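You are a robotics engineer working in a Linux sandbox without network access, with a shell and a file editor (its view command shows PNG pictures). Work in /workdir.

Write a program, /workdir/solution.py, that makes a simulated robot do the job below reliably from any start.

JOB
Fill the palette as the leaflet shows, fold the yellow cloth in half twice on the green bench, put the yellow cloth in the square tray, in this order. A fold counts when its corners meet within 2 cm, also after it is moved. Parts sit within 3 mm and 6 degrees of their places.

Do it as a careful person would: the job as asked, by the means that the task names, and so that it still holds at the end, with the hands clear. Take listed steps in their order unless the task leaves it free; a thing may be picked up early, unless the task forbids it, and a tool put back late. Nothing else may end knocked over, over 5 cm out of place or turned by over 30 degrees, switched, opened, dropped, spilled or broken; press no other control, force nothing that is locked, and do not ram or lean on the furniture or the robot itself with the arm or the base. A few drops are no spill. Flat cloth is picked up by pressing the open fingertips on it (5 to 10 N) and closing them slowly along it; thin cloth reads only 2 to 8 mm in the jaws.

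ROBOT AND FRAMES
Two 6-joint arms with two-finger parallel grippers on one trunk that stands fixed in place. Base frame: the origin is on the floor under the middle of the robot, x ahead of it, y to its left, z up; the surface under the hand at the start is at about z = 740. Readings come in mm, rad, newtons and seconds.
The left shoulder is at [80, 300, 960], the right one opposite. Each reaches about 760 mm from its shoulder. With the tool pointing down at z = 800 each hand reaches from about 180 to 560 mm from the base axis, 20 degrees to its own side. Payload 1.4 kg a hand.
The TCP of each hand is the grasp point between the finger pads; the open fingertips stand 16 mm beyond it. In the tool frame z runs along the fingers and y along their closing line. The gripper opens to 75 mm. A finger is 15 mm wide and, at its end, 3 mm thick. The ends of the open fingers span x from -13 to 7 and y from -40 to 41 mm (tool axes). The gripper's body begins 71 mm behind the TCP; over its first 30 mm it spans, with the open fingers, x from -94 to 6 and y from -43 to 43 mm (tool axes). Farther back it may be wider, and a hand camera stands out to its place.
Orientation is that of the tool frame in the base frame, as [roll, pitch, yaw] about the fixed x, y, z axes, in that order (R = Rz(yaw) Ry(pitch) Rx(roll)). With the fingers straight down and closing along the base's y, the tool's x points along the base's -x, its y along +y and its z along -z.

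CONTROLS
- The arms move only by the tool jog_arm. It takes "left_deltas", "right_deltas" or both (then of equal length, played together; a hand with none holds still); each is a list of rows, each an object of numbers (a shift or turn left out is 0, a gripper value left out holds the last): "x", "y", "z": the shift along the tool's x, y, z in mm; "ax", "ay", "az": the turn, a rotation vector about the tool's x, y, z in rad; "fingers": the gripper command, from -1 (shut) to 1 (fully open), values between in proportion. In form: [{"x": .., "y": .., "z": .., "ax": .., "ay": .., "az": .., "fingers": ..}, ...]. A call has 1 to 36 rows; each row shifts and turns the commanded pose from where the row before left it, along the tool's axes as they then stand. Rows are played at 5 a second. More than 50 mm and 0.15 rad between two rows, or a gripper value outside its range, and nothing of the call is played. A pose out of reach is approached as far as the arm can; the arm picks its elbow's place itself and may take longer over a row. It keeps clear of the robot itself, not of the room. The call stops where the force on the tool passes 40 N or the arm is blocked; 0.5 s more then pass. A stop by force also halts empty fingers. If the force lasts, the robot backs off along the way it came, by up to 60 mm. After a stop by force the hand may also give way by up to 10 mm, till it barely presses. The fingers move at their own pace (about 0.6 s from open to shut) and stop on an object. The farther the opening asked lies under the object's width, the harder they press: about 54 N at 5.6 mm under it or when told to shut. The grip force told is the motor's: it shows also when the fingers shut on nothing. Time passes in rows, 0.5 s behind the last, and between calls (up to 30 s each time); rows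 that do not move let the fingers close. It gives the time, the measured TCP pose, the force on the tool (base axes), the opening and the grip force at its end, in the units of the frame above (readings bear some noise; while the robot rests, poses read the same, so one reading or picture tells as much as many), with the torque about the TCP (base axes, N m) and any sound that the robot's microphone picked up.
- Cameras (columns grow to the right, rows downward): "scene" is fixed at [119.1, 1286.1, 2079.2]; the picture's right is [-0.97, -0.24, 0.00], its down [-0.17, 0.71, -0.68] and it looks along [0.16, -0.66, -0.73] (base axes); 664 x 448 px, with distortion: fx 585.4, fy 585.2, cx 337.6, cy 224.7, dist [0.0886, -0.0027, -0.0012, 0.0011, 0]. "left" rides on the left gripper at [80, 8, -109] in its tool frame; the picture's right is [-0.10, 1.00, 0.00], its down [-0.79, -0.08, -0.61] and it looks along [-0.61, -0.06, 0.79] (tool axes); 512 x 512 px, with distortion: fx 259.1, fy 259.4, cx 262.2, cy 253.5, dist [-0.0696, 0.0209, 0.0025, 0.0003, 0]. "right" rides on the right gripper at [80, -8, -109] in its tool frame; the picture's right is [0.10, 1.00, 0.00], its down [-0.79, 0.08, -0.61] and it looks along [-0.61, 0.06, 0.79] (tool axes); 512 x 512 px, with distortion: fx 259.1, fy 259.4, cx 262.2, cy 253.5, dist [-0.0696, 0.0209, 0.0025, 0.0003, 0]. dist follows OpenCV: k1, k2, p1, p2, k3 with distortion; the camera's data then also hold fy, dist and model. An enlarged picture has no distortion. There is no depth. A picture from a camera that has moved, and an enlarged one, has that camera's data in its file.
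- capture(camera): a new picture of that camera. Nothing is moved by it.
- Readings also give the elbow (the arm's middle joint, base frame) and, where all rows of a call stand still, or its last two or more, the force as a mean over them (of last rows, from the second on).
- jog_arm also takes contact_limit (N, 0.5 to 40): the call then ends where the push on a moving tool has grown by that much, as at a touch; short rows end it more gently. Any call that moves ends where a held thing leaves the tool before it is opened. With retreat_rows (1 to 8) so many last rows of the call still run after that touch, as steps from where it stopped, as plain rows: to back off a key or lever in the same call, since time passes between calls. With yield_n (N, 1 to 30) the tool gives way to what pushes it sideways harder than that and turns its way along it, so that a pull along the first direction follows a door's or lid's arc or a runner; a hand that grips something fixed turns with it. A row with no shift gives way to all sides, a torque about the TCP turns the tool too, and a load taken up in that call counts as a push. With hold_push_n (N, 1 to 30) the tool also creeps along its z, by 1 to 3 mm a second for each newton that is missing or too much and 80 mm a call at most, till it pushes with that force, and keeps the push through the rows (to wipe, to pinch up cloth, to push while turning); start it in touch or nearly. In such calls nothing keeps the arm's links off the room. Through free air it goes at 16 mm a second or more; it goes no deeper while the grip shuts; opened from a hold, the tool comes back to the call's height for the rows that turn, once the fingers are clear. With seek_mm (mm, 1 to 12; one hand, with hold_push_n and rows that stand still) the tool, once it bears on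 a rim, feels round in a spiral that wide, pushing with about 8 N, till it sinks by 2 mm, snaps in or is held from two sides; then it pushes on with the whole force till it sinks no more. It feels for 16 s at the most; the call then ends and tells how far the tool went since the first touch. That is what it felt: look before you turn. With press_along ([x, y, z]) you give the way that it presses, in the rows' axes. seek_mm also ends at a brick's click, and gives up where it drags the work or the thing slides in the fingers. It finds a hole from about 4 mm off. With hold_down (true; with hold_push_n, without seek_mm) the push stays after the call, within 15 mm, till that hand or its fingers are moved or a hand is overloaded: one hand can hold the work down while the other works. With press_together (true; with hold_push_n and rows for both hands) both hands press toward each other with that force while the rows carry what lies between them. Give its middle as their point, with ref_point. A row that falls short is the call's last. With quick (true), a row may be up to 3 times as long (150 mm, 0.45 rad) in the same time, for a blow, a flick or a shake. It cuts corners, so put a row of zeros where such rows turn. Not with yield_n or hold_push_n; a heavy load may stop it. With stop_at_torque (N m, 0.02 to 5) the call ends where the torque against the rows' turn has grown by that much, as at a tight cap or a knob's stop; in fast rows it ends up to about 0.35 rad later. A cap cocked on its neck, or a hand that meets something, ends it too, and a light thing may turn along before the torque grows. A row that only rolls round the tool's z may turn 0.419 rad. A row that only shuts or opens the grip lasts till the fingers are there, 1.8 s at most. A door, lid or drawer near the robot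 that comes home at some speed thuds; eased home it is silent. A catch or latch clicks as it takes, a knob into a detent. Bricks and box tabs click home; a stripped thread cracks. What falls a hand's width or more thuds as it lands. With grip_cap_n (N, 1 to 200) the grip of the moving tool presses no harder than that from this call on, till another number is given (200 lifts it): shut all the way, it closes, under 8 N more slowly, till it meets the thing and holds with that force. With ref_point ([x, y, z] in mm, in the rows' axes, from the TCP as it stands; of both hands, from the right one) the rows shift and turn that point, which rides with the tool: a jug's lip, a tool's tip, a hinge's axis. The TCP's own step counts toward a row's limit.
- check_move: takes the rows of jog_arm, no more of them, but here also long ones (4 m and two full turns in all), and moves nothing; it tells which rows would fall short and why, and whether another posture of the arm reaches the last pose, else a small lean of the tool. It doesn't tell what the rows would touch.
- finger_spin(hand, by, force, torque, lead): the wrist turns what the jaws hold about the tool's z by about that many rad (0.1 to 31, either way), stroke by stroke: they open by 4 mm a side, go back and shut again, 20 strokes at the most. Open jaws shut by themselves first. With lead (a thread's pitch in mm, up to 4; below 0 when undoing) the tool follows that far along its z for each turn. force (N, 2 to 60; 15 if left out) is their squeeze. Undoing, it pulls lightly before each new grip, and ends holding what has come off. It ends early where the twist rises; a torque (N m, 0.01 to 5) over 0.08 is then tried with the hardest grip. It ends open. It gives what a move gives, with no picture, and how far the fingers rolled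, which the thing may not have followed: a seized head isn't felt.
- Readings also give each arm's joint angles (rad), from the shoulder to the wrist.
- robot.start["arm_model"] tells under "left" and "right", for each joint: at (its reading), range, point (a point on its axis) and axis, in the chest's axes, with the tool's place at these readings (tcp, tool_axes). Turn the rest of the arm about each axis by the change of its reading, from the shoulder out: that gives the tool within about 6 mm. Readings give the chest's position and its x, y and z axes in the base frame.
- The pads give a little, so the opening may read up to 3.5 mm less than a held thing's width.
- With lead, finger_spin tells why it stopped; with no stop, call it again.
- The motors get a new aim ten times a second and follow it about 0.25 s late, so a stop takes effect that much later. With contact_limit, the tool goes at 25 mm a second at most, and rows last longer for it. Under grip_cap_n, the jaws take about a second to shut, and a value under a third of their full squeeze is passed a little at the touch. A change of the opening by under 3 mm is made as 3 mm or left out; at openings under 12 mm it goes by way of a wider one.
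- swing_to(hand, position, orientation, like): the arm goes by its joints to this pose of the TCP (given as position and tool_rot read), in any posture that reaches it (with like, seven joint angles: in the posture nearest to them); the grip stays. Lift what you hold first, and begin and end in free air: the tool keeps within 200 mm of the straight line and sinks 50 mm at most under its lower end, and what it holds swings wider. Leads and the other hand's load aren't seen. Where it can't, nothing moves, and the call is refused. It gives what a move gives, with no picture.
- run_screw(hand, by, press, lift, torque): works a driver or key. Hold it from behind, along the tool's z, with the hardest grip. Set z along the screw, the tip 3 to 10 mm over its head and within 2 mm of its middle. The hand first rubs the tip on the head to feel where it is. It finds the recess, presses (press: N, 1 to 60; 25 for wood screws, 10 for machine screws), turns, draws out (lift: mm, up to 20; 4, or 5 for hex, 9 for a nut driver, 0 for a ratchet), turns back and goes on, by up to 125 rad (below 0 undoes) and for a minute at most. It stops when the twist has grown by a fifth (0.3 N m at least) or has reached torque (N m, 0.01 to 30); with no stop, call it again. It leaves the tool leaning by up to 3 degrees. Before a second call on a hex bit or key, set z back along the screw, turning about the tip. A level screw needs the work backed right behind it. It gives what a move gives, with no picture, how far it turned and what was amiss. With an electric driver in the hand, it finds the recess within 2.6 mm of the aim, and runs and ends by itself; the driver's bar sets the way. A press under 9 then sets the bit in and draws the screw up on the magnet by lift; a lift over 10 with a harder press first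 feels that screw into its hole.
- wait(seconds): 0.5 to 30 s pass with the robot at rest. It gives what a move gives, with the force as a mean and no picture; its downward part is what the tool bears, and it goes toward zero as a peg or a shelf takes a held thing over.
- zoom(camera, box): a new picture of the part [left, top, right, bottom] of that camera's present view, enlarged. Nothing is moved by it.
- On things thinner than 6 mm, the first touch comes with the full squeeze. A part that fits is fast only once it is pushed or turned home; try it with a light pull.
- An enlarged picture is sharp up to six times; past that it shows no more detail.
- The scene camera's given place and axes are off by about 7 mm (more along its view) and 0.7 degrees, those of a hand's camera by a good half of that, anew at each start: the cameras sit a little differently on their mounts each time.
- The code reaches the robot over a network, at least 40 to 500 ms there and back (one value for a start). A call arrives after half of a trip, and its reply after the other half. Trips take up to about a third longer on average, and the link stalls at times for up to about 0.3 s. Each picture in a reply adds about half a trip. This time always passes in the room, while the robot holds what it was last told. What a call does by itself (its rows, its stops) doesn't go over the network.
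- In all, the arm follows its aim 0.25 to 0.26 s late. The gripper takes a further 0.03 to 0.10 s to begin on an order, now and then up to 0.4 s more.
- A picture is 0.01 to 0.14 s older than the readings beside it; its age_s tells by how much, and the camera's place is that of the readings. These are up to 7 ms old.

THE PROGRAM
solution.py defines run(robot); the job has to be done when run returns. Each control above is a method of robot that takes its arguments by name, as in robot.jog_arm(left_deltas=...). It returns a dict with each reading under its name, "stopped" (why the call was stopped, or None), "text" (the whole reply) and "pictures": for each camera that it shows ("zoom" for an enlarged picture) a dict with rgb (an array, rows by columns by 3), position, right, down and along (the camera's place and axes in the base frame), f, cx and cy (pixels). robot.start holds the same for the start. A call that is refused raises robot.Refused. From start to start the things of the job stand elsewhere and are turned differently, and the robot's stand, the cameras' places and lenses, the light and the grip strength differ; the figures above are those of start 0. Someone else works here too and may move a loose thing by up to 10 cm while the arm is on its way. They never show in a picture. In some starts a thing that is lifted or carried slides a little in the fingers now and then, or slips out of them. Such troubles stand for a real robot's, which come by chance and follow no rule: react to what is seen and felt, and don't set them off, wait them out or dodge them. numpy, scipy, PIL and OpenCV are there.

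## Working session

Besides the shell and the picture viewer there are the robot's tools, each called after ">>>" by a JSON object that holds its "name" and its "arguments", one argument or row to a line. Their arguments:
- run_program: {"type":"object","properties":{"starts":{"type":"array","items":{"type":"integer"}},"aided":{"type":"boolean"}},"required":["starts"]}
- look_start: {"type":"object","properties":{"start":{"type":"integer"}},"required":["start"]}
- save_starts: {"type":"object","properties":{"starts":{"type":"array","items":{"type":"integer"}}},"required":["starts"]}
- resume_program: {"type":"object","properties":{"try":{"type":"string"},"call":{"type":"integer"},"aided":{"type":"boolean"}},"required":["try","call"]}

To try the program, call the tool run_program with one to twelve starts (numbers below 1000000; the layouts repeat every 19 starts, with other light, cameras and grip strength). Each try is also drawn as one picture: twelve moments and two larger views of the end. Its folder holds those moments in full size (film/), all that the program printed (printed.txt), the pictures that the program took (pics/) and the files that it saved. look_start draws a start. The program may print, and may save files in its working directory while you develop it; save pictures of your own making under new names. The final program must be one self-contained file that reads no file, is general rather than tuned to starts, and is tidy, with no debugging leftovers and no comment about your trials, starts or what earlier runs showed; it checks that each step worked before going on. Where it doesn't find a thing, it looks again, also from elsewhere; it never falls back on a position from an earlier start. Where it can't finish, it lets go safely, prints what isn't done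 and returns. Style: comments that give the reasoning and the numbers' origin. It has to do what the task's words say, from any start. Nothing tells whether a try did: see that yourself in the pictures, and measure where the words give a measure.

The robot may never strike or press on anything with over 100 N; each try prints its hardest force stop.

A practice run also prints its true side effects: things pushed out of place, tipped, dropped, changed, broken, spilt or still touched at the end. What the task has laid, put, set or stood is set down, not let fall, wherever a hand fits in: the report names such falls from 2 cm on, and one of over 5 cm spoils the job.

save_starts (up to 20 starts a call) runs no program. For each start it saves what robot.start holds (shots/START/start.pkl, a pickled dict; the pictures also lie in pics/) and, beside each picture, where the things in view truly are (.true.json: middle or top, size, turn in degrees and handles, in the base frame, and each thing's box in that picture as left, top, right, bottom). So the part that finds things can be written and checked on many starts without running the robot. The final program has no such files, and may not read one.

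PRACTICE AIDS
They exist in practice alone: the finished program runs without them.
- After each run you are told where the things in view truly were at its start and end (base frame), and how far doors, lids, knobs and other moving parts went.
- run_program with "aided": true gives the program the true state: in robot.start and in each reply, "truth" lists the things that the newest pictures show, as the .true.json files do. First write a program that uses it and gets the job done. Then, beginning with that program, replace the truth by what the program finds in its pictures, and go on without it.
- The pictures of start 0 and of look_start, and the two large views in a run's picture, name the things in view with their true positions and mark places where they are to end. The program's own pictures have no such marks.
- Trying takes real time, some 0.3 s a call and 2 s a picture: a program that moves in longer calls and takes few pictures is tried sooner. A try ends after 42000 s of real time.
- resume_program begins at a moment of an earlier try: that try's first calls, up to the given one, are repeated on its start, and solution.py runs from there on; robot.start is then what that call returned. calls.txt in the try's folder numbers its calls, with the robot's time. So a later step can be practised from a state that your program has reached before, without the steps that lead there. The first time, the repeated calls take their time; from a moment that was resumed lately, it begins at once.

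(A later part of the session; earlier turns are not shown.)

```bash
cd /workdir && cat src/20_view.py src/35_bench.py
```

```text
# ------------------------------------------------------------------ pictures

# A finger as two convex parts (tool axes, y from its pad outward), and the outline of the hand's
# body as its camera sees it; both measured on pictures of one hand taken by the other.
FINGER = [np.array([[6, 0, 16], [6, 2.5, 16], [-4, 0, 16], [-4, 2.5, 16], [8, 0, -10], [8, 6.5, -10],
                    [-25, 0, -10], [-25, 6.5, -10]], float),
          np.array([[8, 0, -10], [8, 6.5, -10], [-25, 0, -10], [-25, 6.5, -10], [10, 0, -68], [10, 30, -68],
                    [-85, 0, -68], [-85, 30, -68]], float)]
BODY_OUTLINE = np.array([[x, y, z] for x in (6, -85) for y in (-58, 58) for z in (-72, -115)], float)


class View:
    """A picture of a hand's camera with its lens and its true pose."""

    def __init__(self, picture, arm):
        self.rgb = picture["rgb"]
        self.focal = np.array([picture["f"], picture.get("fy", picture["f"])], float)
        self.centre = np.array([picture["cx"], picture["cy"]], float)
        self.dist = np.array(picture.get("dist", np.zeros(5)), float)
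        self.arm, self.read, self.width = arm, arm.read, arm.width
        self.colour = self.rgb * arm.white_balance

    @property
    def pose(self):
        return self.arm.true_of(self.read) @ self.arm.mount

    def pixels(self, local):
        """Pixels of points that are given in the camera's frame."""
        depth = np.maximum(local[..., 2], 1.0)
        x, y = local[..., 0] / depth, local[..., 1] / depth
        k1, k2, p1, p2, k3 = self.dist
        r = np.minimum(x * x + y * y, 4.0)
        gain = 1 + r * (k1 + r * (k2 + r * k3))
        bent = [x * gain + 2 * p1 * x * y + p2 * (r + 2 * x * x), y * gain + p1 * (r + 2 * y * y) + 2 * p2 * x * y]
        return np.stack(bent, -1) * self.focal + self.centre

    def project(self, points):
        return self.pixels(apply(inverse(self.pose), points))

    def local_rays(self, pixels):
        K = np.array([[self.focal[0], 0, self.centre[0]], [0, self.focal[1], self.centre[1]], [0, 0, 1]])
        flat = cv2.undistortPointsIter(np.array(pixels, float).reshape(-1, 1, 2), K, self.dist, None, None,
                                       (cv2.TERM_CRITERIA_COUNT, 12, 0)).reshape(-1, 2)
        return np.column_stack([flat, np.ones(len(flat))]).reshape(np.shape(pixels)[:-1] + (3,))

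    def on_plane(self, pixels, z):
        T = self.pose
        rays = self.local_rays(pixels) @ T[:3, :3].T
        return T[:3, 3] + rays * (z - T[2, 3]) / np.minimum(rays[..., 2:], -0.05)

    def inside(self, pixels, margin=2):
        return np.all((pixels > margin) & (pixels < np.array(self.rgb.shape[1::-1]) - 1 - margin), axis=-1)

    def silhouette(self, local, margin):
        """Mask of the convex hull of points in the camera's frame, grown by `margin` pixels."""
        mask = np.zeros(self.rgb.shape[:2], np.uint8)
        hull = cv2.convexHull(np.clip(self.pixels(local), -5000, 5000).round().astype(np.int32))
        cv2.fillConvexPoly(mask, hull, 1)
        cv2.polylines(mask, [hull], True, 1, max(1, int(round(2 * margin))))
        return mask > 0

    def clear_of_hand(self, margin=1.5):
        """Mask of the pixels that the camera's own hand doesn't hide; the margin is in mm."""
        to_camera = inverse(self.arm.mount)
        parts = [BODY_OUTLINE] + [(part + [0, self.width / 2, 0]) * [1, side, 1] for part in FINGER for side in (-1, 1)]
        return ~np.any([self.silhouette(apply(to_camera, part), margin * self.focal[0] / 140) for part in parts], axis=0)

    def from_above(self, image, grid, z):
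        """An image of this view as it lies on a level plane; 0 where the view doesn't reach."""
        pixels = self.project(grid.points(z)).astype(np.float32)
        return cv2.remap(image.astype(np.float32), pixels[..., 0], pixels[..., 1], cv2.INTER_LINEAR)


class Grid:
    """A map of the bench: columns run along the base's x, rows along its y."""

    def __init__(self, low, high, cell):
        self.low, self.cell = np.array(low[:2], float), cell
        self.shape = tuple(np.ceil((np.array(high[:2]) - self.low) / cell).astype(int)[::-1] + 1)

    def points(self, z):
        rows, columns = np.indices(self.shape)
        return np.dstack([self.low[0] + columns * self.cell, self.low[1] + rows * self.cell, np.full(self.shape, z)])

    def place(self, cells):
        """Base x, y of (column, row)."""
        return self.low + np.asarray(cells, float) * self.cell

    def cells(self, points):
        return (np.asarray(points, float)[..., :2] - self.low) / self.cell

    def sample(self, image, points):
        return sample(image, self.cells(points))


def sample(image, pixels):
    return ndimage.map_coordinates(np.asarray(image, np.float32), [pixels[..., 1], pixels[..., 0]], order=1, mode="nearest")


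def blur(image, sigma):
    return cv2.GaussianBlur(np.asarray(image, np.float32), (0, 0), sigma)


def rectangle_edges(middle, half, z, spacing):
    """Points along a level rectangle's sides, clear of its corners, and their outward normals."""
    points, normals = [], []
    for axis in (0, 1):
        for sign in (-1, 1):
            span = half[1 - axis] - 2
            for along in np.linspace(-span, span, max(2, int(2 * span / spacing))):
                normal = np.eye(3)[axis] * sign
                points.append(at_height(middle, z) + normal * half[axis] + np.eye(3)[1 - axis] * along)
                normals.append(normal)
    return np.array(points), np.array(normals)


def find_edges(image, pixels, directions, reach):
    """The steepest rise along each direction within `reach` pixels: its offset and its height."""
    span = np.arange(-reach - 1, reach + 1.01, 0.5)
    values = sample(image, pixels[:, None] + directions[:, None] * span[:, None])
    rise, middle = values[:, 4:] - values[:, :-4], span[2:-2]
    peak, each = np.clip(rise.argmax(1), 1, rise.shape[1] - 2), np.arange(len(pixels))
    before, top, after = rise[each, peak - 1], rise[each, peak], rise[each, peak + 1]
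    fraction = np.clip(0.5 * (before - after) / np.minimum(before - 2 * top + after, -1e-6), -1, 1)
    return middle[peak] + 0.5 * fraction, top


def fit_edges(view, image, T, points, normals, reaches, least_rise, usable=None, prior=None):
    """Refines a thing's pose T in the camera's frame, till its edges lie where the image rises along their normals.

    `prior` holds the tolerated shifts and turns of the first guess, in the thing's axes. Gives
    the pose and, for each point, whether an edge was found there.
    """
    tangents = np.cross(normals, UP)
    guess = T
    for reach in reaches:
        pixels = view.pixels(apply(T, points))
        across = unit(view.pixels(apply(T, points + tangents)) - pixels)[:, ::-1] * [1, -1]
        across *= np.sign(((view.pixels(apply(T, points + normals)) - pixels) * across).sum(1))[:, None]
        offset, rise = find_edges(image, pixels, across, reach)
        seen = (rise > least_rise) & view.inside(pixels)
        if usable is not None:
            seen &= sample(usable, pixels) > 0.99
        if seen.sum() < 8:
            return guess, np.zeros(len(points), bool)
        target = pixels + across * offset[:, None]

        def misses(change):
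            moved = T @ pose(change[:3], rot(change[3:]))
            return ((view.pixels(apply(moved, points)) - target) * across).sum(1)

        for _ in range(4):
            miss = misses(np.zeros(6))
            slopes = np.column_stack([(misses(1e-4 * e) - miss) / 1e-4 for e in np.eye(6)])
            weights = seen / (1 + (miss / (reach / 5)) ** 2)
            gone = inverse(guess) @ T
            hold = np.full(6, 1e-6) if prior is None else 1 / np.square(prior)
            change = -np.linalg.solve(slopes.T @ (slopes * weights[:, None]) + np.diag(hold),
                                      slopes.T @ (weights * miss) + hold * np.r_[gone[:3, 3], rot_vector(gone[:3, :3])])
            T = T @ pose(change[:3], rot(change[3:]))
    return T, seen & (np.abs(misses(np.zeros(6))) < 0.4 * reaches[-1])


# ------------------------------------------------------------------ the bench

# Under white light the bench has a hue of 85 to 110 degrees and a saturation near 0.18; board
# and tray have 30 to 35 and 0.4 to 0.55, the cloth 37 to 50 (60 in a glare) and 0.6 or more.
TIPS = np.array([1.0, 0.0, 16.0])  # the middle of the fingertips' ends, in tool axes


def hue_and_saturation(colour):
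    hsv = cv2.cvtColor(np.asarray(colour, np.float32).reshape(-1, 1, 3), cv2.COLOR_RGB2HSV).reshape(np.shape(colour))
    return hsv[..., 0], hsv[..., 1]


def materials(view):
    """Masks of the bench's green, of wood and of the cloth's yellow."""
    hue, saturation = hue_and_saturation(blur(view.colour, 0.7))
    clear = view.clear_of_hand()
    green = (hue > 62) & (hue < 135) & (saturation > 0.085) & (saturation < 0.32)
    yellow = (hue < 64) & (saturation > np.interp(hue, [33, 38, 50], [1.0, 0.55, 0.38]))
    wood = (hue > 27) & (hue < 42) & (saturation > 0.25) & (saturation < 0.66) & ~yellow
    return green & clear, wood & clear, yellow & clear


def depth_inside(mask, cell):
    """How far (mm) each cell of a mask lies from its edge."""
    return cv2.distanceTransform(mask.astype(np.uint8), cv2.DIST_L2, cv2.DIST_MASK_PRECISE) * cell


def largest_part(mask):
    labels, count = ndimage.label(mask)
    return labels == np.bincount(labels.ravel(), minlength=2)[1:].argmax() + 1


def on_tips(point, R):
    """The TCP pose that puts the fingertips at a point."""
    return pose(point - R @ TIPS, R)


def tips_of(T):
    return apply(T, TIPS)


class Bench:
    """Maps of the bench, from pictures that both hands take from high above it."""

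    grid = Grid((100, -600), (860, 760), 3.0)

    def __init__(self, views, palette):
        self.views, grid = views, self.grid
        votes = np.zeros((5,) + grid.shape)
        for view in views:
            green, wood, yellow = materials(view)
            # At half a pan's height, a cell is free air if bench or board shows behind it.
            for index, (mask, height) in enumerate([(green, 0), (wood, 9), (yellow, 5), (green | wood, 14), (view.clear_of_hand(), 14)]):
                votes[index] += view.from_above(mask, grid, BENCH + height)
        green, self.wood, yellow, free = votes[:4] > 0.5 * np.maximum(votes[4], 1)
        self.bare = ndimage.binary_opening(votes[0] > 0.5, iterations=2)
        self.cloth = largest_part(ndimage.binary_opening(yellow, iterations=2))
        self.to_cloth = depth_inside(~self.cloth, grid.cell)
        points = grid.points(PALETTE_TOP)
        local = apply(inverse(palette), points)
        self.palette = within(local[..., 0], local[..., 1], np.add(PALETTE_HALF, 4))
        x, y = points[..., 0], points[..., 1]
        self.near = np.percentile(np.where(green, x, np.inf).min(1)[green.any(1)], 30)
        self.right_end = np.percentile(np.where(green, y, np.inf).min(0)[green.any(0)], 30)
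        # All else that stands there is either large, as the leaflet and the shelves are, or may be a pan.
        standing = ~free & ~self.palette & (self.to_cloth > 6)
        solid = depth_inside(depth_inside(~standing, grid.cell) < 7, grid.cell) > 40
        self.large = depth_inside(~solid, grid.cell) < 36
        self.small = standing & ~self.large & (x > self.near)
        self.far = ndimage.minimum_filter1d(np.where(self.large & (x > 450), x, x.max()).min(1), 11)

    def has_room(self, points):
        """Whether points are clear of what stands at the back; the leaflet leans back by 0.73 mm a mm."""
        far = np.interp(points[:, 1], self.grid.low[1] + np.arange(len(self.far)) * self.grid.cell, self.far)
        return np.all(points[:, 0] < far + 0.6 * (points[:, 2] - BENCH))

    def allows(self, arm, T, floor=BENCH + 30, margin=0.05, opening=JAW):
        """Whether the arm reaches T, with the hand's body above `floor` and all of the hand in free room."""
        body = apply(T, hand_points(opening)[4:])
        return body[:, 2].min() > floor and hand_is_clear(arm, T, BENCH - 25, margin, opening) and self.has_room(body)


def survey(rig, palette):
    """Looks over the whole bench with both hands, near to far, and parks them."""
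    views = []
    rig.move_both({arm: [above(arm)] for arm in rig.arms}, opening=JAW)
    for x, z, lean in ((250, 1020, 0.0), (380, 1000, 0.15), (460, 1020, 0.42)):
        rig.move_both({arm: [pose([x, y, z], hand_down(0, lean))] for arm, y in zip(rig.arms, (330, -180))})
        views += [rig.look(arm) for arm in rig.arms]
    rig.move(rig.right, parked(rig.right))
    return Bench(views, palette)


def above(arm, height=BENCH + 130, T=None):
    """A pose, or the present one, raised till the fingertips are at a height; far out it also draws back."""
    low = arm.goal if T is None else T
    T = shifted(low, UP * max(0, height - tips_of(low)[2]))
    while arm.slack(T) < 0.02 and norm(T[:2, 3] - arm.base[:2]) > 300:
        T = shifted(T, -5 * level(heading(T[:3, 3] - arm.base)))
    return T if arm.slack(T) >= 0 else arm.within_reach(low)


def draw_back(rig):
    """Raises both hands, and takes those that are near the middle out toward their own sides."""
    rig.move_both({arm: [above(arm, BENCH + 100)] for arm in rig.arms})
    rig.move_both({arm: [above(arm, BENCH + 130, shifted(arm.goal, [0, arm.side * max(0, 200 - arm.side * arm.goal[1, 3]), 0]))] for arm in rig.arms})


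def hover(rig, bench, arm, point, distance, turn=0.0):
    """Brings a hand's camera to look at a point from as steeply above as it gets; tells whether it could."""
    outward = heading(point - arm.base)
    for lean in np.arange(0, 0.9, 0.08):
        for yaw in (turn, turn + 0.9, turn - 0.9, 1.7, -1.7):
            T = camera_on(arm, hand_down(outward + yaw, lean, outward), point, distance, (0, -0.55))
            if tips_of(T)[2] > BENCH + 70 and bench.allows(arm, T, BENCH + 90, 0.08):
                rig.move(arm, above(arm, min(tips_of(T)[2], BENCH + 100)), T)
                return True
    return False


def leaning(arm, tips, yaw, margin=0.08):
    """The fingertips at a point, the hand turned to `yaw` and leant outward no more than the reach needs."""
    for lean in np.arange(0, 1.5, 0.05):
        T = on_tips(tips, hand_down(yaw, lean, heading(tips - arm.base)))
        if arm.slack(T) > margin:
            return T
    raise Disturbed("a point is out of reach")


def yaw_of(T):
    return heading(np.cross(T[:3, 1], UP))


def stances(bench, arm, tips, across):
    """The poses with the fingertips on a point and the jaws closing along a heading, each with its cost."""
    for yaw in (across - np.pi / 2, across + np.pi / 2):
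        for lean in np.arange(-0.49, 0.71, 0.07):
            T = on_tips(tips, hand_down(yaw, lean))
            if bench.allows(arm, T, BENCH + 25, 0.07) and arm.slack(shifted(T, UP * 35)) > 0.02:
                yield abs(lean) + 0.2 * abs(arm.joints(T)[5]), T


def stance(bench, arm, tips, across):
    return min(stances(bench, arm, tips, across), key=lambda each: each[0], default=(0, None))[1]


def pinch(rig, grips, opening, force):
    """Presses the open fingertips on cloth ({arm: pose}) from close above, and shuts them slowly along it."""
    over = {arm: shifted(T, UP * 10) for arm, T in grips.items()}
    rig.move_both({arm: [T] for arm, T in over.items()}, step=20, opening=opening)
    rig.settle(over, 1.5, 3)
    rig.play({arm: [shifted(T, -UP * 2)] for arm, T in grips.items()}, step=6)
    # The soft joints take two seconds to build up the push. The jaws shut by 4 mm a row, since they mangle steps under 3 mm.
    down, building = unit(sum(T[:3, :3].T @ -UP for T in grips.values())), [opening] * 9
    for _ in range(3):
        rows = [{"fingers": finger_command(w)} for w in building + [*np.linspace(opening, 0, int(opening / 4) + 1), 0]]
        stopped = rig.send({arm: rows for arm in grips}, hold_push_n=force, press_along=[float(v) for v in down])
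        # The robot takes a ridge that shifts in the jaws for a thing that it has lost, and stops.
        if "left the tool" not in (stopped or ""):
            break
        opening = max(arm.width for arm in grips)
        building = [opening] * 2
    for arm in grips:
        arm.opening, arm.aim = 0, arm.read


def draw_cloth_aside(rig, bench, height):
    """Takes the cloth where it is widest, and draws it to a bare place away from the pans."""
    grid, points = bench.grid, bench.grid.points(BENCH)
    middle = points[np.unravel_index(depth_inside(bench.cloth, grid.cell).argmax(), grid.shape)]
    taken = depth_inside(bench.bare | (bench.to_cloth < 12), grid.cell) < 12
    # A hidden pan most likely lies under the cloth's side that is toward the palette.
    cost = 2.0 * taken + (bench.to_cloth < 35) * np.clip(0.3 + (points[..., 1] - middle[1]) / 100, 0, 1.5)
    moves = []
    for by in (length * level(angle) for length in (70, 100, 130) for angle in np.arange(0, 2 * np.pi, 0.25)):
        for arm in rig.arms:
            if norm((middle + by - arm.base)[:2]) < 540 and 270 < (middle + by)[0] < 510:
                moves.append((grid.sample(cost, points[bench.cloth] + by).mean() + norm(middle - arm.base) / 5000, arm, by))
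    _, arm, by = min(moves, key=lambda move: move[0], default=(0, None, None))
    T = arm and stance(bench, arm, middle, heading(cv2.PCACompute(points[bench.cloth], None)[1][0]) + np.pi / 2)
    if T is None:
        raise Disturbed("the hand can't get at the cloth")
    note('aside', arm.name, middle, by)
    rig.move(rig.other(arm), above(rig.other(arm)), parked(rig.other(arm)))
    rig.move(arm, above(arm), above(arm, BENCH + 90, T), opening=55)
    pinch(rig, {arm: T}, 55, 5.0)
    rig.play({arm: [leaning(arm, middle + share * by + UP * z, yaw_of(T)) for share, z in ((0, height), (1, height), (1, 12))]}, step=25)
    rig.fingers([arm], 55)
    rig.move(arm, above(arm), parked(arm))
```

```bash
cd /workdir && cat src/50_tray.py src/60_clothsee.py
```

```text
# ------------------------------------------------------------------ the tray

TRAY_HALF, TRAY_WALL = 110.0, 6.0
TRAY_FLOOR, TRAY_TOP = BENCH + 5, BENCH + 30


def find_tray(views):
    """The tray's pose at the height of its floor, turned by less than 45 degrees."""
    def shape(x, y):
        out = np.maximum(abs(x), abs(y)) - TRAY_HALF
        band, around = (out > -18) & (out < 0), (out >= 0) & (out < 18)
        return band / band.sum() - around / around.sum()

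    # Upright walls stand where the pictures show wood both at their foot and at their top.
    grid = Bench.grid
    wood, other = np.zeros((2,) + grid.shape)
    for view in views:
        green, wooden, _ = materials(view)
        wood += view.from_above(wooden, grid, TRAY_TOP)
        other += np.maximum(view.from_above(green, grid, BENCH), view.from_above(green, grid, TRAY_TOP))
    score, T = match_shape(np.clip(wood, 0, 1) * np.clip(1 - other, 0, 1), grid, shape, 185, np.arange(-45, 45, 1.5) * DEG)
    if score < 0.55:
        raise Disturbed("the tray is nowhere to be seen")
    return shifted(T, UP * TRAY_FLOOR)


def tray_corners(tray):
    return apply(tray, np.column_stack([CORNERS * TRAY_HALF, np.zeros(4)]))


def slide_tray(rig, bench, tray, by):
    """Takes the tray by its right wall, and slides it along the bench."""
    arm = rig.right
    wall = at_height(apply(tray, [0, TRAY_WALL / 2 - TRAY_HALF, 0]), TRAY_TOP - 14)
    T = stance(bench, arm, wall, heading(tray[:3, 1]))
    if T is None:
        raise Disturbed("the hand can't get at the tray")
    rig.move(arm, above(arm), above(arm, BENCH + 90, T), shifted(T, UP * 30), opening=32)
    rig.settle({arm: shifted(T, UP * 30)}, 2, 2)
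    rig.move(arm, T, step=10)
    rig.fingers([arm], 0)
    held = 2 < arm.width < 10
    if held:
        rig.move(arm, shifted(T, by), step=15)
    rig.fingers([arm], 32)
    rig.move(arm, shifted(arm.pose, UP * 30), above(arm), step=25)
    if not held:
        raise Disturbed("the jaws didn't close on the tray")


# ------------------------------------------------------------------ seeing the cloth

SIDE = 305.0           # of the square cloth, measured on pictures of it spread out
CLOTH_TOP = BENCH + 1.5


class Tip:
    """A point of the cloth's outline in one picture, as it would lie if it were flat on the bench."""

    def __init__(self, view, one, other):
        """`one` and `other` are the outline's points on its two sides, from the tip outward."""
        lines = []
        for side in (one[3:], other[3:]):
            middle = side.mean(0)
            along = np.linalg.svd(side - middle)[2][0]
            lines.append((middle, along * np.sign(along @ (side[-1] - side[0]))))
        (a, self.first), (b, self.second) = lines
        meet = a + self.first * np.linalg.lstsq(np.column_stack([self.first, -self.second]), b - a, rcond=None)[0][0]
        self.blunt = norm(meet - one[0])
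        self.bent = max(np.std(np.cross(side - middle, along)[:, 2]) for side, (middle, along) in zip((one[3:], other[3:]), lines))
        self.point = meet if self.blunt < 3 else one[0]
        self.inward = unit(self.first + self.second)
        self.angle = np.arccos(np.clip(self.first @ self.second, -1, 1))
        self.view = view
        # A real corner that lies flat is square, straight to 0.25 mm and sharp to 1.5 mm; the end of a fold is rounder.
        self.doubt = (abs(self.angle - np.pi / 2) / (35 * DEG) + max(0, self.bent - 0.25) / 0.5 + max(0, self.blunt - 1.5) / 1.5)


def tips_in(view, reach=22):
    """The pointed parts of the cloth's outline, each judged by `reach` mm on both sides."""
    yellow = cv2.morphologyEx(materials(view)[2].astype(np.uint8), cv2.MORPH_OPEN, np.ones((2, 2), np.uint8))
    clear = cv2.erode(view.clear_of_hand().astype(np.uint8), np.ones((5, 5), np.uint8), borderValue=0)
    tips = []
    for contour in cv2.findContours(yellow, cv2.RETR_EXTERNAL, cv2.CHAIN_APPROX_NONE)[0]:
        if cv2.contourArea(contour) < 1000:
            continue
        pixels = ndimage.gaussian_filter1d(contour[:, 0].astype(float), 1.0, axis=0, mode="wrap")
        points = view.on_plane(pixels, CLOTH_TOP)
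        run = np.r_[0, np.cumsum(norm(np.diff(points, axis=0)))]
        steps = np.arange(0, run[-1], 1.0)
        free = np.interp(steps, run, sample(clear, pixels)) > 0.99
        points = np.column_stack([np.interp(steps, run, column) for column in points.T])
        sense = np.sign(np.cross(points, np.roll(points, -1, axis=0))[:, 2].sum())
        turn = 0
        for span in (reach // 3, reach):
            back, ahead = points - np.roll(points, span, axis=0), np.roll(points, -span, axis=0) - points
            turn = turn + sense * np.arctan2(np.cross(back, ahead)[:, 2], (back * ahead).sum(1)) / 2
        peaks = (turn == ndimage.maximum_filter1d(turn, reach, mode="wrap")) & (turn > 45 * DEG)
        for index in np.flatnonzero(peaks & ndimage.minimum_filter1d(free, reach + 1, mode="wrap")):
            sides = [(index + way * np.arange(reach)) % len(points) for way in (-1, 1)]
            tips.append(Tip(view, *(points[side[free[side]]] for side in sides)))
    return tips


def crossing(sightings):
    """Where the rays (view, point on the bench) meet, and by how much they miss that place."""
    across = [np.eye(3) - np.outer(ray, ray) for ray in (unit(point - view.pose[:3, 3]) for view, point in sightings)]
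    points = [point for _, point in sightings]
    lowest = 0.003 * np.outer(UP, UP)  # a lone ray ends on the bench
    meet = np.linalg.solve(sum(across) + lowest, sum(A @ point for A, point in zip(across, points)) + lowest @ points[0])
    return meet, max(norm(A @ (meet - point)) for A, point in zip(across, points))


class Corner:
    """Where the rays to some tips meet, and how doubtful it is that a real corner lies flat there."""

    def __init__(self, tips):
        self.point, self.miss = crossing([(tip.view, tip.point) for tip in tips])
        self.height = self.point[2] - CLOTH_TOP
        self.inward = unit(sum(tip.inward for tip in tips))
        lone = len({tip.view.arm for tip in tips}) == 1
        self.doubt = np.median([tip.doubt for tip in tips]) + max(0, self.height - 6) / 15 + 0.7 * lone
        self.point[2] = BENCH


class End:
    """A place to take the cloth by: a `flat` corner, or else something pointed. Its merit tells how likely a corner is in it."""

    def __init__(self, point, inward, merit, flat=False):
        self.point, self.inward, self.merit, self.flat = point, inward, merit, flat


class Cloth:
    """The cloth as pictures from several places show it."""

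    grid = Grid((100, -600), (800, 600), 2.0)

    def __init__(self, views):
        grid = self.grid
        yellow, other = np.zeros((2,) + grid.shape)
        for view in views:
            mask = ndimage.binary_fill_holes(materials(view)[2])
            yellow += view.from_above(mask, grid, CLOTH_TOP)
            other += view.from_above(view.clear_of_hand(4) & ~mask, grid, CLOTH_TOP)
        self.mask = ndimage.binary_fill_holes(largest_part(ndimage.binary_opening(yellow > other + 0.4, iterations=2)))
        self.points = grid.points(BENCH)[self.mask]
        self.area = len(self.points) * grid.cell ** 2
        if self.area < 4000:
            raise Disturbed("the cloth is nowhere to be seen")
        self.middle = self.points.mean(0)
        self.whole = (yellow + other)[ndimage.binary_dilation(self.mask, iterations=2)].min() > 0.3
        to_cloth = depth_inside(~self.mask, grid.cell)
        tips = sorted((tip for view in views for tip in tips_in(view) if grid.sample(to_cloth, tip.point[None])[0] < 25), key=lambda tip: tip.doubt)
        self.corners = []
        while tips:
            same = [tips.pop(0)]
            for tip in sorted(tips, key=lambda tip: norm(tip.point - same[0].point)):
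                joined = Corner(same + [tip])
                if all(tip.view is not each.view for each in same) and tip.inward @ same[0].inward > 0.6 and joined.miss < 5 and -12 < joined.height < 50:
                    same.append(tip)
                    tips.remove(tip)
            if all(norm(Corner(same).point - corner.point) > 12 for corner in self.corners):
                self.corners.append(Corner(same))

    def frame(self):
        """The corners of the smallest rectangle round the cloth: near right, far right, far left, near left."""
        box = np.array([at_height(xy, BENCH) for xy in cv2.boxPoints(cv2.minAreaRect(self.points[:, :2].astype(np.float32)))])
        return np.array(sorted(box, key=lambda corner: heading(corner - box.mean(0))))

    def corner_near(self, point, within):
        return min((corner for corner in self.corners if norm(corner.point - point) < within), key=lambda corner: corner.doubt, default=None)

    def ends(self):
        """Flat corners, the narrow lobes that the corners of a heap roll up into, and what else is pointed."""
        grid, places, ends = self.grid, self.grid.points(BENCH), []
        # A disc of 30 mm radius that is moved about in the outline gets within 13 mm of a square corner.
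        core = depth_inside(self.mask, grid.cell) > 30
        beyond = (depth_inside(~core, grid.cell) - 30) * self.mask
        labels, count = ndimage.label(beyond > 4)
        for cell in ndimage.maximum_position(beyond, labels, range(1, count + 1)):
            if beyond[cell] > 15 and core.any():
                point = places[cell]
                last = places[(labels == labels[cell]) & (beyond > beyond[cell] - 15)].mean(0)
                inward = unit(min(places[core], key=lambda place: norm(place - last)) - last)
                ends.append(End(last + inward * ((point - last) @ inward), inward, min(beyond[cell], 45) / 30))
        for corner in self.corners:
            wedge = corner.point + 55 * np.array([level(heading(corner.inward) + turn) for turn in (-0.5, 0, 0.5)])
            flat = corner.doubt < 2 and grid.sample(self.mask, wedge).min() > 0.5
            merit = np.interp(corner.doubt, [0.6, 2, 6], [1.5, 0.6, 0.2]) if flat else np.interp(corner.doubt, [2, 6], [0.5, 0.2])
            rivals = [end for end in ends if norm(end.point - corner.point) < 35]
            if all(end.merit < merit for end in rivals):
                ends = [end for end in ends if end not in rivals] + [End(corner.point, corner.inward, merit, flat)]
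        return ends


def see_cloth(rig, middle):
    """Both hands look down on the cloth, on its near part and on its far part."""
    draw_back(rig)
    for _ in range(3):
        views = []
        for x in np.clip(middle[0] + np.array([-105, 10]), [255, 300], [400, 470]):
            places = {arm: np.array([x, np.clip(middle[1], -130, 130) + arm.side * 150, 1000]) for arm in rig.arms}
            rig.move_both({arm: [leaning(arm, place, 0.0)] for arm, place in places.items()}, opening=JAW)
            views += [rig.look(arm, middle, 470) for arm in rig.arms]
        cloth = Cloth(views)
        if cloth.whole and norm(cloth.middle - middle) < 110:
            break
        middle = cloth.middle
    return cloth


def yellow_near(view, point, reach):
    """The places on the bench, within a reach of a point, in front of which a picture shows the nearest piece of cloth."""
    grid = Grid(point - reach, point + reach, 0.6)
    places = grid.points(CLOTH_TOP)
    distance = norm(places - point)
    yellow = ndimage.binary_opening(view.from_above(materials(view)[2], grid, CLOTH_TOP) > 0.5, iterations=2) & (distance < reach)
    labels, _ = ndimage.label(yellow)
    return places[yellow & (labels == labels.flat[np.where(yellow, distance, np.inf).argmin()])]


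def outermost(view, point, outward, reach, band=np.inf):
    """The cloth's last point along a direction, near a point and within a band about the line through it; or None."""
    places = yellow_near(view, point, reach)
    places = places[abs((places - point) @ np.cross(UP, outward)) < band]
    if len(places) < 50:
        return None
    along = places @ outward
    last = places[along > along.max() - 0.7].mean(0)
    return last if norm(last - point) < reach - 4 else None
```

```bash
cd /workdir && cat src/70_fold.py
```

```text
# ------------------------------------------------------------------ spreading and folding the cloth

PRESS = 7.0   # N, within the 5 to 10 that flat cloth needs
BEYOND = 6.0  # the outer finger stands on the bench this far beyond the cloth, and ploughs its rim into the jaws
ASIDE = 25.0  # an edge is held this far from its corner
TAB = 18.0    # once it is let go, the rim lies this far ahead of the fingertips
PARTINGS = np.array([level(angle) for angle in np.pi / 2 + 0.15 * np.arange(-8, 9)])
# More lean toward the other hand, and lean away from the robot.
EASINGS = sorted(((lean, out) for lean in np.arange(-0.5, 0.8, 0.1) for out in np.arange(0, 1.0, 0.1)), key=lambda easing: abs(easing[0]) + easing[1])


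def extents(arm, T):
    """How far a hand, its wrist and its shoulder reach toward the other arm's side, for each of the PARTINGS."""
    wrist = apply(arm.read_of(T), -WRIST_TO_TCP)
    along = arm.side * np.vstack([apply(T, hand_points(42)), wrist, arm.base]) @ PARTINGS.T
    along[-2:] -= 75  # with a gap of 35 mm, the wrists stay 10 mm farther apart than the robot demands
    return -along.min(0)


class Hold:
    """Where the fingertips are to stand at an end of the cloth, and along which heading the jaws close there."""

    def __init__(self, end, turn):
        """At a flat corner they plough the edge that leaves its diagonal at `turn`; anything else they take from both sides."""
        self.end, self.lean = end, 0.0
        if end.flat:
            self.opening, self.aside, self.across = 36.0, ASIDE, heading(end.inward) - turn
            self.tips = end.point + level(heading(end.inward) + turn) * ASIDE + level(self.across) * (self.opening / 2 - BEYOND)
        else:
            self.opening, self.aside, self.across = 44.0, 11.0, heading(end.inward) + np.pi / 2
            self.tips = end.point + end.inward * self.aside

    def moved_by(self, view):
        """How far from its place a picture from close by shows the end; None if it isn't there."""
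        end = self.end
        last = outermost(view, end.point, -end.inward, 32)
        if last is not None and not end.flat:
            places = yellow_near(view, last, 36) - last
            aside = places[places @ end.inward < 17] @ level(self.across)
            last = last + level(self.across) * (aside.min() + aside.max()) / 2
            self.opening = np.clip(np.ptp(aside) + 14, 34, 56)
        return None if last is None else at_height(last - end.point, 0)


def pitched(T, way, angle):
    """A pose turned about its fingertips, so that the hand leans toward a level direction."""
    return on_tips(tips_of(T), rot(np.cross(UP, way) * angle) @ T[:3, :3])


class Folder:
    """Spreads the cloth between palette and tray, folds it twice and lays it in the tray."""

    def __init__(self, rig, palette):
        self.rig, self.palette = rig, palette
        self.bench = self.tray = self.tray_home = self.cloth = None
        self.place = None  # the middle of the spread cloth
        self.line = None   # the y midway between the hands that hold it
        self.holds, self.tried = {}, []

    # ---- making room

    def make_room(self):
        """Chooses where the cloth is to lie, and slides the tray out of the way."""
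        for _ in range(3):
            bench = self.bench = survey(self.rig, self.palette)
            self.tray = find_tray(bench.views)
            self.tray_home = self.tray if self.tray_home is None else self.tray_home
            points = bench.grid.points(BENCH)
            x = max(bench.near + 35, 285) + SIDE / 2
            off_tray = np.abs(apply(inverse(self.tray), points)[..., :2]).max(2) > TRAY_HALF + 25
            things = bench.palette | bench.large | ndimage.binary_opening(bench.wood & off_tray & (bench.to_cloth > 12), iterations=4)
            things |= DEV_PANS(points)
            beside = points[things & (abs(points[..., 0] - x) < SIDE / 2 + 10) & (points[..., 1] > 0) & (points[..., 0] > bench.near + 15)]
            tray = tray_corners(self.tray)[:, 1]
            # The bench seems up to 15 mm longer than it is.
            spare = max(0, tray.min() - bench.right_end - 18)
            left, right = beside[:, 1].min(initial=400) - SIDE / 2 - 25, tray.max() + SIDE / 2 + 30
            y = min(left, np.clip(right, 0, 40))
            if y < right - spare:
                y = min(right - spare, (left + right - spare) / 2)
            self.place, needed = np.array([x, y, BENCH]), min(spare, right - y + 10)
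            note('room', self.place, round(left), round(right), 'tray', self.tray[:3, 3], round(spare), round(needed))
            if needed < 20:
                return
            slide_tray(self.rig, bench, self.tray, np.array([0, -needed, 0]))
        raise Disturbed("the tray doesn't make way")

    # ---- taking hold

    def ways_to(self, arm, hold):
        """The poses, each with its cost, in which the fingers come down on a hold beside the palette and the tray."""
        ways = []
        for turn in (0, 0.2, -0.2) if hold.end.flat else (0, 0.3, -0.3, 0.6, -0.6, 0.9, -0.9):
            for cost, T in stances(self.bench, arm, hold.tips, hold.across + turn):
                fingers = apply(T, finger_points(hold.opening))
                on_palette = within(*apply(inverse(self.palette), fingers).T[:2], np.add(PALETTE_HALF, 3))
                on_wall = abs(np.abs(apply(inverse(self.tray), fingers)[:, :2]).max(1) - TRAY_HALF + 3) < 8
                if not (on_palette | on_wall).any():
                    ways.append((cost + 0.9 * abs(turn), T))
        return ways

    def grips_for(self, holds):
        """The cheapest stances ({arm: pose}) for two holds ({arm: Hold}) that leave a gap between the hands, or None."""
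        costs, poses = [], []
        for arm, hold in holds.items():
            # Each hand has to face the other's hold, or the edge between them twists.
            line = unit(holds[self.rig.other(arm)].tips - hold.tips)
            ways = [(cost, T) for cost, T in self.ways_to(arm, hold) if level(yaw_of(T)) @ line > -0.2]
            costs.append([cost for cost, _ in ways])
            poses.append([T for _, T in ways])
        if not all(poses):
            return None
        reach = [np.array([extents(arm, T) for T in each]) for arm, each in zip(holds, poses)]
        cost = np.add.outer(*costs)
        cost[(reach[0][:, None] + reach[1][None]).min(2) > -35] = np.inf
        best = np.unravel_index(cost.argmin(), cost.shape)
        return {arm: each[index] for arm, each, index in zip(holds, poses, best)} if cost[best] < np.inf else None

    def pairs(self):
        """Pairs of ends, the likeliest neighbouring corners first: (holds, 1 if the cloth lies on the robot's side of them, else -1)."""
        cloth, pairs = self.cloth, []
        ends = cloth.ends()
        for left, right in ((a, b) for a in ends for b in ends if a.point[1] > b.point[1] + 60):
            line = right.point - left.point
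            beyond = np.mean((cloth.points - left.point) @ np.cross(UP, line) > 0)
            # Neighbours are at most a side apart, and have most of the cloth on one side of their line.
            cost = 3.5 * max(0, min(beyond, 1 - beyond) - 0.2) + 4 * (norm(line) > SIDE + 25) - norm(line) / 180
            cost += 1.2 * max(0, abs(heading(line) + np.pi / 2) - 0.4) + (beyond > 0.5) * (1.2 if cloth.area < 0.6 * SIDE ** 2 else 0)
            cost += sum(0.4 * any(norm(end.point - point) < 50 for point in self.tried) - end.merit for end in (left, right))
            way = 1 if beyond < 0.5 else -1
            pairs.append((cost, {self.rig.left: Hold(left, way * np.pi / 4), self.rig.right: Hold(right, -way * np.pi / 4)}, way))
        return [pair[1:] for pair in sorted(pairs, key=lambda pair: pair[0])]

    def catch(self, arm, T, hold):
        """Pinches an end of the cloth, after a close look at it, till the jaws hold it."""
        rig = self.rig
        for attempt in range(3):
            rig.move(arm, above(arm, BENCH + 40, T), opening=hold.opening)
            moved = hold.moved_by(rig.look(arm, hold.end.point, 140))
            note('  sight', arm.name, hold.end.flat, hold.end.point, moved, 'true', min(own() - hold.end.point, key=norm), 'log', len(LOG) - 1)
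            if moved is None:
                raise Disturbed("the cloth isn't where it was")
            T, hold.end.point = shifted(T, moved), hold.end.point + moved
            pinch(rig, {arm: T}, hold.opening, PRESS)
            slid, w0 = tips_of(arm.pose) - tips_of(T), arm.width
            rig.play({arm: [above(arm, BENCH + 22, arm.pose)]}, step=10)
            note('  pinch', arm.name, 'slid', slid, 'w', w0, arm.width, 'lean', round(np.arccos(-T[2, 2]), 2), 'yaw', round(yaw_of(T) / DEG), 'held', min(apply(inverse(arm.pose), own()), key=norm))
            if arm.width > 1.2:
                hold.lean = np.arcsin(T[:3, 2] @ level(yaw_of(T)))
                self.holds[arm] = hold
                return
            rig.fingers([arm], 30, 2)
            rig.move(arm, above(arm, BENCH + 40, arm.pose), step=15)
            T, hold.opening = shifted(T, (level(hold.across) if hold.end.flat else hold.end.inward) * 3), hold.opening + 6
        raise Disturbed("the jaws don't catch the cloth")

    def take(self, grips, holds):
        """Brings the hands in from their own sides, and takes both holds, the doubtful one first."""
        wide = {arm: arm.within_reach(shifted(T, [0, arm.side * 50, 110])) for arm, T in grips.items()}
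        self.rig.move_both({arm: [above(arm), wide[arm], above(arm, BENCH + 70, T)] for arm, T in grips.items()}, opening=40)
        self.holds = {}
        for arm in sorted(grips, key=lambda arm: holds[arm].end.flat):
            self.catch(arm, grips[arm], holds[arm])

    def let_go(self, arms, opening=30):
        self.rig.fingers(arms, opening, 2)
        self.rig.move_both({arm: [above(arm, tips_of(arm.pose)[2] + 45, arm.pose)] for arm in arms}, step=20)

    def put_down(self):
        """After a mishap: lowers what the hands still hold onto the middle of the bench, and lets go of it."""
        rig = self.rig
        holding = [arm for arm in rig.arms if arm.opening == 0 and arm.width > 0.3 and tips_of(arm.pose)[2] > BENCH + 60]
        if holding:
            half = np.clip(self.span() / 2, 90, 120) if len(holding) == 2 else 0
            if len(holding) == 1:
                idle = rig.other(holding[0])
                rig.move(idle, above(idle), parked(idle), opening=40)
            rig.play({arm: [leaning(arm, self.place + [x, arm.side * half, up], -arm.side * (np.pi / 2 if half else 0), 0.03)
                            for x, up in ((-100, 240), (60, 25))] for arm in holding}, step=30)
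        self.let_go(rig.arms)

    def span(self):
        return norm(tips_of(self.rig.left.pose) - tips_of(self.rig.right.pose))

    def holding(self, arm, tips, along=0.0):
        """A hand's pose with the cloth between it and the other one; the held edge is square to the heading `along`."""
        for more, out in EASINGS:
            T = on_tips(tips, rot_y(-out) @ hand_down(along - arm.side * np.pi / 2, max(self.holds[arm].lean, 0.1) + more))
            if self.bench.allows(arm, T, BENCH + 38, 0.05, 0) and extents(arm, T)[len(PARTINGS) // 2] + arm.side * self.line < -17:
                return T
        raise Disturbed("the cloth's place is out of reach")

    def carry(self, half, *stations, step=25, **options):
        """Both hands go through stations (x, height over the bench), `half` to each side of the line."""
        self.rig.move_both({arm: [self.holding(arm, np.array([x, self.line + arm.side * half, BENCH + up])) for x, up in stations]
                            for arm in self.rig.arms}, step=step, loaded=True, **options)
        if min(arm.width for arm in self.rig.arms) < 0.3:
            raise Disturbed("the cloth slipped out of a hand")

    def hang(self, x, half=None):
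        """Lifts the cloth clear of the bench and, unless `half` is given, draws it taut; gives half the distance between the hands."""
        rig, known = self.rig, half
        self.line = self.place[1] - sum(arm.side * hold.aside for arm, hold in self.holds.items()) / 2
        half, middle = known or np.clip(self.span() / 2 - 8, 80, 110), np.mean([tips_of(arm.pose) for arm in rig.arms], axis=0)
        rig.move_both({arm: [above(arm, BENCH + 70, arm.pose)] for arm in rig.arms}, step=25)
        self.carry(half, (np.clip(middle[0], 340, 430), 190), (x, SIDE + 5), step=35)
        # The joints give about 1.5 mm a newton, so hands that stay 5 mm behind pull with some 3 N.
        while not known and half - self.span() / 2 < 5.5 and half < 150:
            half += 13
            self.carry(half, (x, SIDE + 5))
        report('  hang'); note('  half', round(self.span() / 2))
        return known or self.span() / 2

    # ---- spreading

    def lay_out(self, half, way):
        """Swings the hanging cloth down away from the robot (way 1) or toward it, so that its hem trails out flat."""
        def at(along):
            return self.place[0] + way * (along - SIDE / 2)

        self.carry(half, (at(-30), 310), step=35)
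        self.rig.wait(0.5)
        self.carry(half, (at(60), 275), (at(190), 150), (at(250), 65), step=45, quick=True)
        self.carry(half, (at(290), 20), step=30)
        report('  laid')
        self.tried = [tips_of(arm.pose) for arm in self.rig.arms]
        self.let_go(self.rig.arms)

    # ---- folding

    def near_edge(self):
        """The holds for the first fold, if the cloth lies open with two neighbouring corners toward the robot; else None."""
        frame = self.cloth.frame()
        left, right = (self.cloth.corner_near(point, 40) for point in (frame[3], frame[0]))
        if self.cloth.area < 0.8 * SIDE ** 2 or not (left and right):
            return None
        line = right.point - left.point
        if max(left.doubt, right.doubt) > 3 or abs(norm(line) - SIDE) > 22:
            return None
        return {arm: Hold(End(corner.point, level(heading(line) + turn), 1, True), -arm.side * np.pi / 4)
                for arm, corner, turn in zip(self.rig.arms, (left, right), (np.pi / 4, 3 * np.pi / 4))}

    def fold_once(self):
        """Hangs the cloth from its near edge, lays the lower half away from the robot, and the upper half back onto it."""
        rig, hem = self.rig, self.place[0] - SIDE / 2 + 8
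        half = self.hang(hem + 10, self.span() / 2 + 2)
        self.carry(half, (hem + 30, 262), (hem + 155, 140), (hem + 210, 90), (hem + 175, 98), (hem + 135, 88), step=24)
        report('  back')
        sightings = {arm: [] for arm in rig.arms}
        for reach in (60, 30):
            for arm, seen in sightings.items():
                guess = seen[0][1] if seen else np.array([hem - 8, self.place[1] + arm.side * SIDE / 2, BENCH])
                view = rig.look(arm, guess, 170)
                seen.append((view, outermost(view, guess, unit([-1, arm.side, 0]), reach)))
            if any(seen[-1][1] is None for seen in sightings.values()):
                note('  no hem'); return False
            if reach > 30:
                self.carry(half, (max(seen[0][1][0] for seen in sightings.values()) + 70, 52), step=20)
        targets = {arm: crossing(seen)[0] for arm, seen in sightings.items()}
        targets = DEV_HEM(self, targets, sightings)
        along = heading(targets[rig.left] - targets[rig.right]) - np.pi / 2
        ahead, left = level(along), level(along + np.pi / 2)
        places = {arm: at_height(target, BENCH + 14) + ahead * TAB - left * arm.side * ASIDE for arm, target in targets.items()}
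        excess = max(0, norm(places[rig.left] - places[rig.right]) / 2 - half)
        goals = {arm: self.holding(arm, place - left * arm.side * excess, along) for arm, place in places.items()}
        rig.move_both({arm: [shifted(T, ahead * 20 + UP * 22), T] for arm, T in goals.items()}, step=14)
        rig.settle(goals, 2, 2)
        report('  over'); note('   tips', [tips_of(arm.pose) for arm in goals], 'excess', round(excess, 1))
        self.let_go(rig.arms)
        return True

    def drawing(self, tips, way, pitch=0.0):
        """The right hand's pose with its fingertips at a point, drawing the cloth along `way`."""
        arm = self.rig.right
        for more, lean in EASINGS:
            T = pitched(on_tips(tips, hand_down(heading(way) + np.pi / 2, lean)), way, pitch + more * (tips[2] > BENCH + 35))
            if self.bench.allows(arm, T, BENCH + 38, 0.05, 44):
                return T
        raise Disturbed("a point is out of reach")

    def plough(self, rim, way, opening, band=10):
        """The right hand takes all layers at a point of the rim, with `way` pointing out of the cloth."""
        rig, arm = self.rig, self.rig.right
        rig.move(rig.left, above(rig.left), parked(rig.left))
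        for attempt in range(3):
            T = self.drawing(rim - way * (opening / 2 - BEYOND), way)
            rig.move(arm, above(arm, BENCH + 55), above(arm, BENCH + 55, T), opening=opening)
            seen = outermost(rig.look(arm, rim, 220), rim, way, 32, band)
            if seen is None:
                raise Disturbed("the cloth isn't where it was")
            note('  rim', rim, seen - rim, 'log', len(LOG) - 1); before = own()
            rim = rim + way * ((seen - rim) @ way) if band < 20 else at_height(seen, BENCH)
            T = self.drawing(rim - way * (opening / 2 - BEYOND), way)
            pinch(rig, {arm: T}, opening, PRESS + 2)
            slid, w0 = tips_of(arm.pose) - tips_of(T), arm.width
            start = at_height(tips_of(arm.pose), BENCH)
            rig.move(arm, self.drawing(start - way * 12 + UP * 35, way), step=15)
            note('  PLOUGH', opening, 'slid', slid, 'w', w0, arm.width, (own() - before).astype(int).tolist(), 'log', len(LOG)); rig.look(arm, start, 260)
            if arm.width > 1.2:
                return start
            self.let_go([arm])
            opening += 8
        raise Disturbed("the jaws don't catch the cloth")

    def fold_again(self):
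        """Hangs the doubled cloth from its right end, lays the lower half to the left, and the upper half back onto it."""
        rig, arm, frame = self.rig, self.rig.right, self.cloth.frame()
        way = unit(frame[0] + frame[1] - frame[2] - frame[3])
        start = self.plough((frame[0] + frame[1]) / 2, way, DEV_OPEN2())
        STATE['held'] = np.argsort(own()[:, 1])[:2]
        way = np.array([0, -1.0, 0])
        hem = np.array([self.place[0] - 60, self.place[1] - SIDE / 2 + 25, BENCH])

        def go(*stations, step=24):
            rig.move(arm, *[self.drawing(hem - way * along + UP * up, way) for along, up in stations], step=step)

        rig.move(arm, self.drawing(start - way * 60 + UP * 170, way), step=30)
        go((60, 310), (10, 310), step=30)
        rig.wait(1.0); report('  hang'); scene_at(rig, tips_of(arm.pose) - UP * 150, 480)
        go((30, 262), (155, 140), (210, 90), (175, 98), (135, 88))
        report('  back'); sightings = []
        for reach in (60, 30):
            guess = sightings[0][1] if sightings else hem - [SIDE / 4, 8, 0]
            view = rig.look(arm, guess + [40, 0, 0], 300)
            sightings.append((view, outermost(view, guess, unit([-1, -1, 0]), reach)))
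            if reach > 30:
                go((75, 58), step=20)
        note('  hem2', [s[1] for s in sightings], None if any(s[1] is None for s in sightings) else crossing(sightings), 'log', len(LOG) - 2)
        goal = self.drawing(DEV_GOAL2(self, way), way)
        rig.move(arm, shifted(goal, UP * 22 - way * 20), goal, step=14)
        rig.settle({arm: goal}, 2, 2)
        report('  over'); note('   tips', tips_of(arm.pose)); rig.look(arm, tips_of(arm.pose), 300)
        self.let_go([arm])

    def put_in_tray(self, how):
        """Lifts the folded cloth by its open end, and lays it down across the tray."""
        rig, arm, frame = self.rig, self.rig.right, self.cloth.frame()
        way, across = unit(frame[0] + frame[1] - frame[2] - frame[3]), -self.tray[:3, 1]
        length, reach = 150, 76
        if how == 'edge':
            start = self.plough((frame[0] + frame[1]) / 2, way, 50, 19)
        elif how == 'near':
            start = self.plough(frame[0] * 0.7 + frame[1] * 0.3, way, 50, 19)
        else:
            way, across, length, reach = rot_z(-np.pi / 4) @ way, rot_z(-np.pi / 4) @ across, 212, 105
            start = self.plough(frame[0], way, 48, 40)
        end = self.tray[:3, 3] + across * (reach - TAB)
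        if how == 'near':
            end = end - self.tray[:3, 0] * 30
        top = length + 25
        rig.move(arm, self.drawing(start - way * 40 + UP * (top - 40), way), self.drawing(start - way * 40 + UP * (top + 10), way),
                 self.drawing(end - across * (length - 40) + UP * (top + 5), across), step=25)
        rig.wait(1.0); report('  hang'); scene_at(rig, tips_of(arm.pose) - UP * 90, 400)
        rig.move(arm, *[self.drawing(end - across * back * length + UP * (18 + up * length), across) for back, up in ((0.72, 0.78), (0.45, 0.55), (0.15, 0.2), (0, 0))], step=20)
        report('  laid'); note('   tips', tips_of(arm.pose), 'tray', self.tray[:3, 3]); rig.look(arm)
        self.let_go([arm], 26)
```

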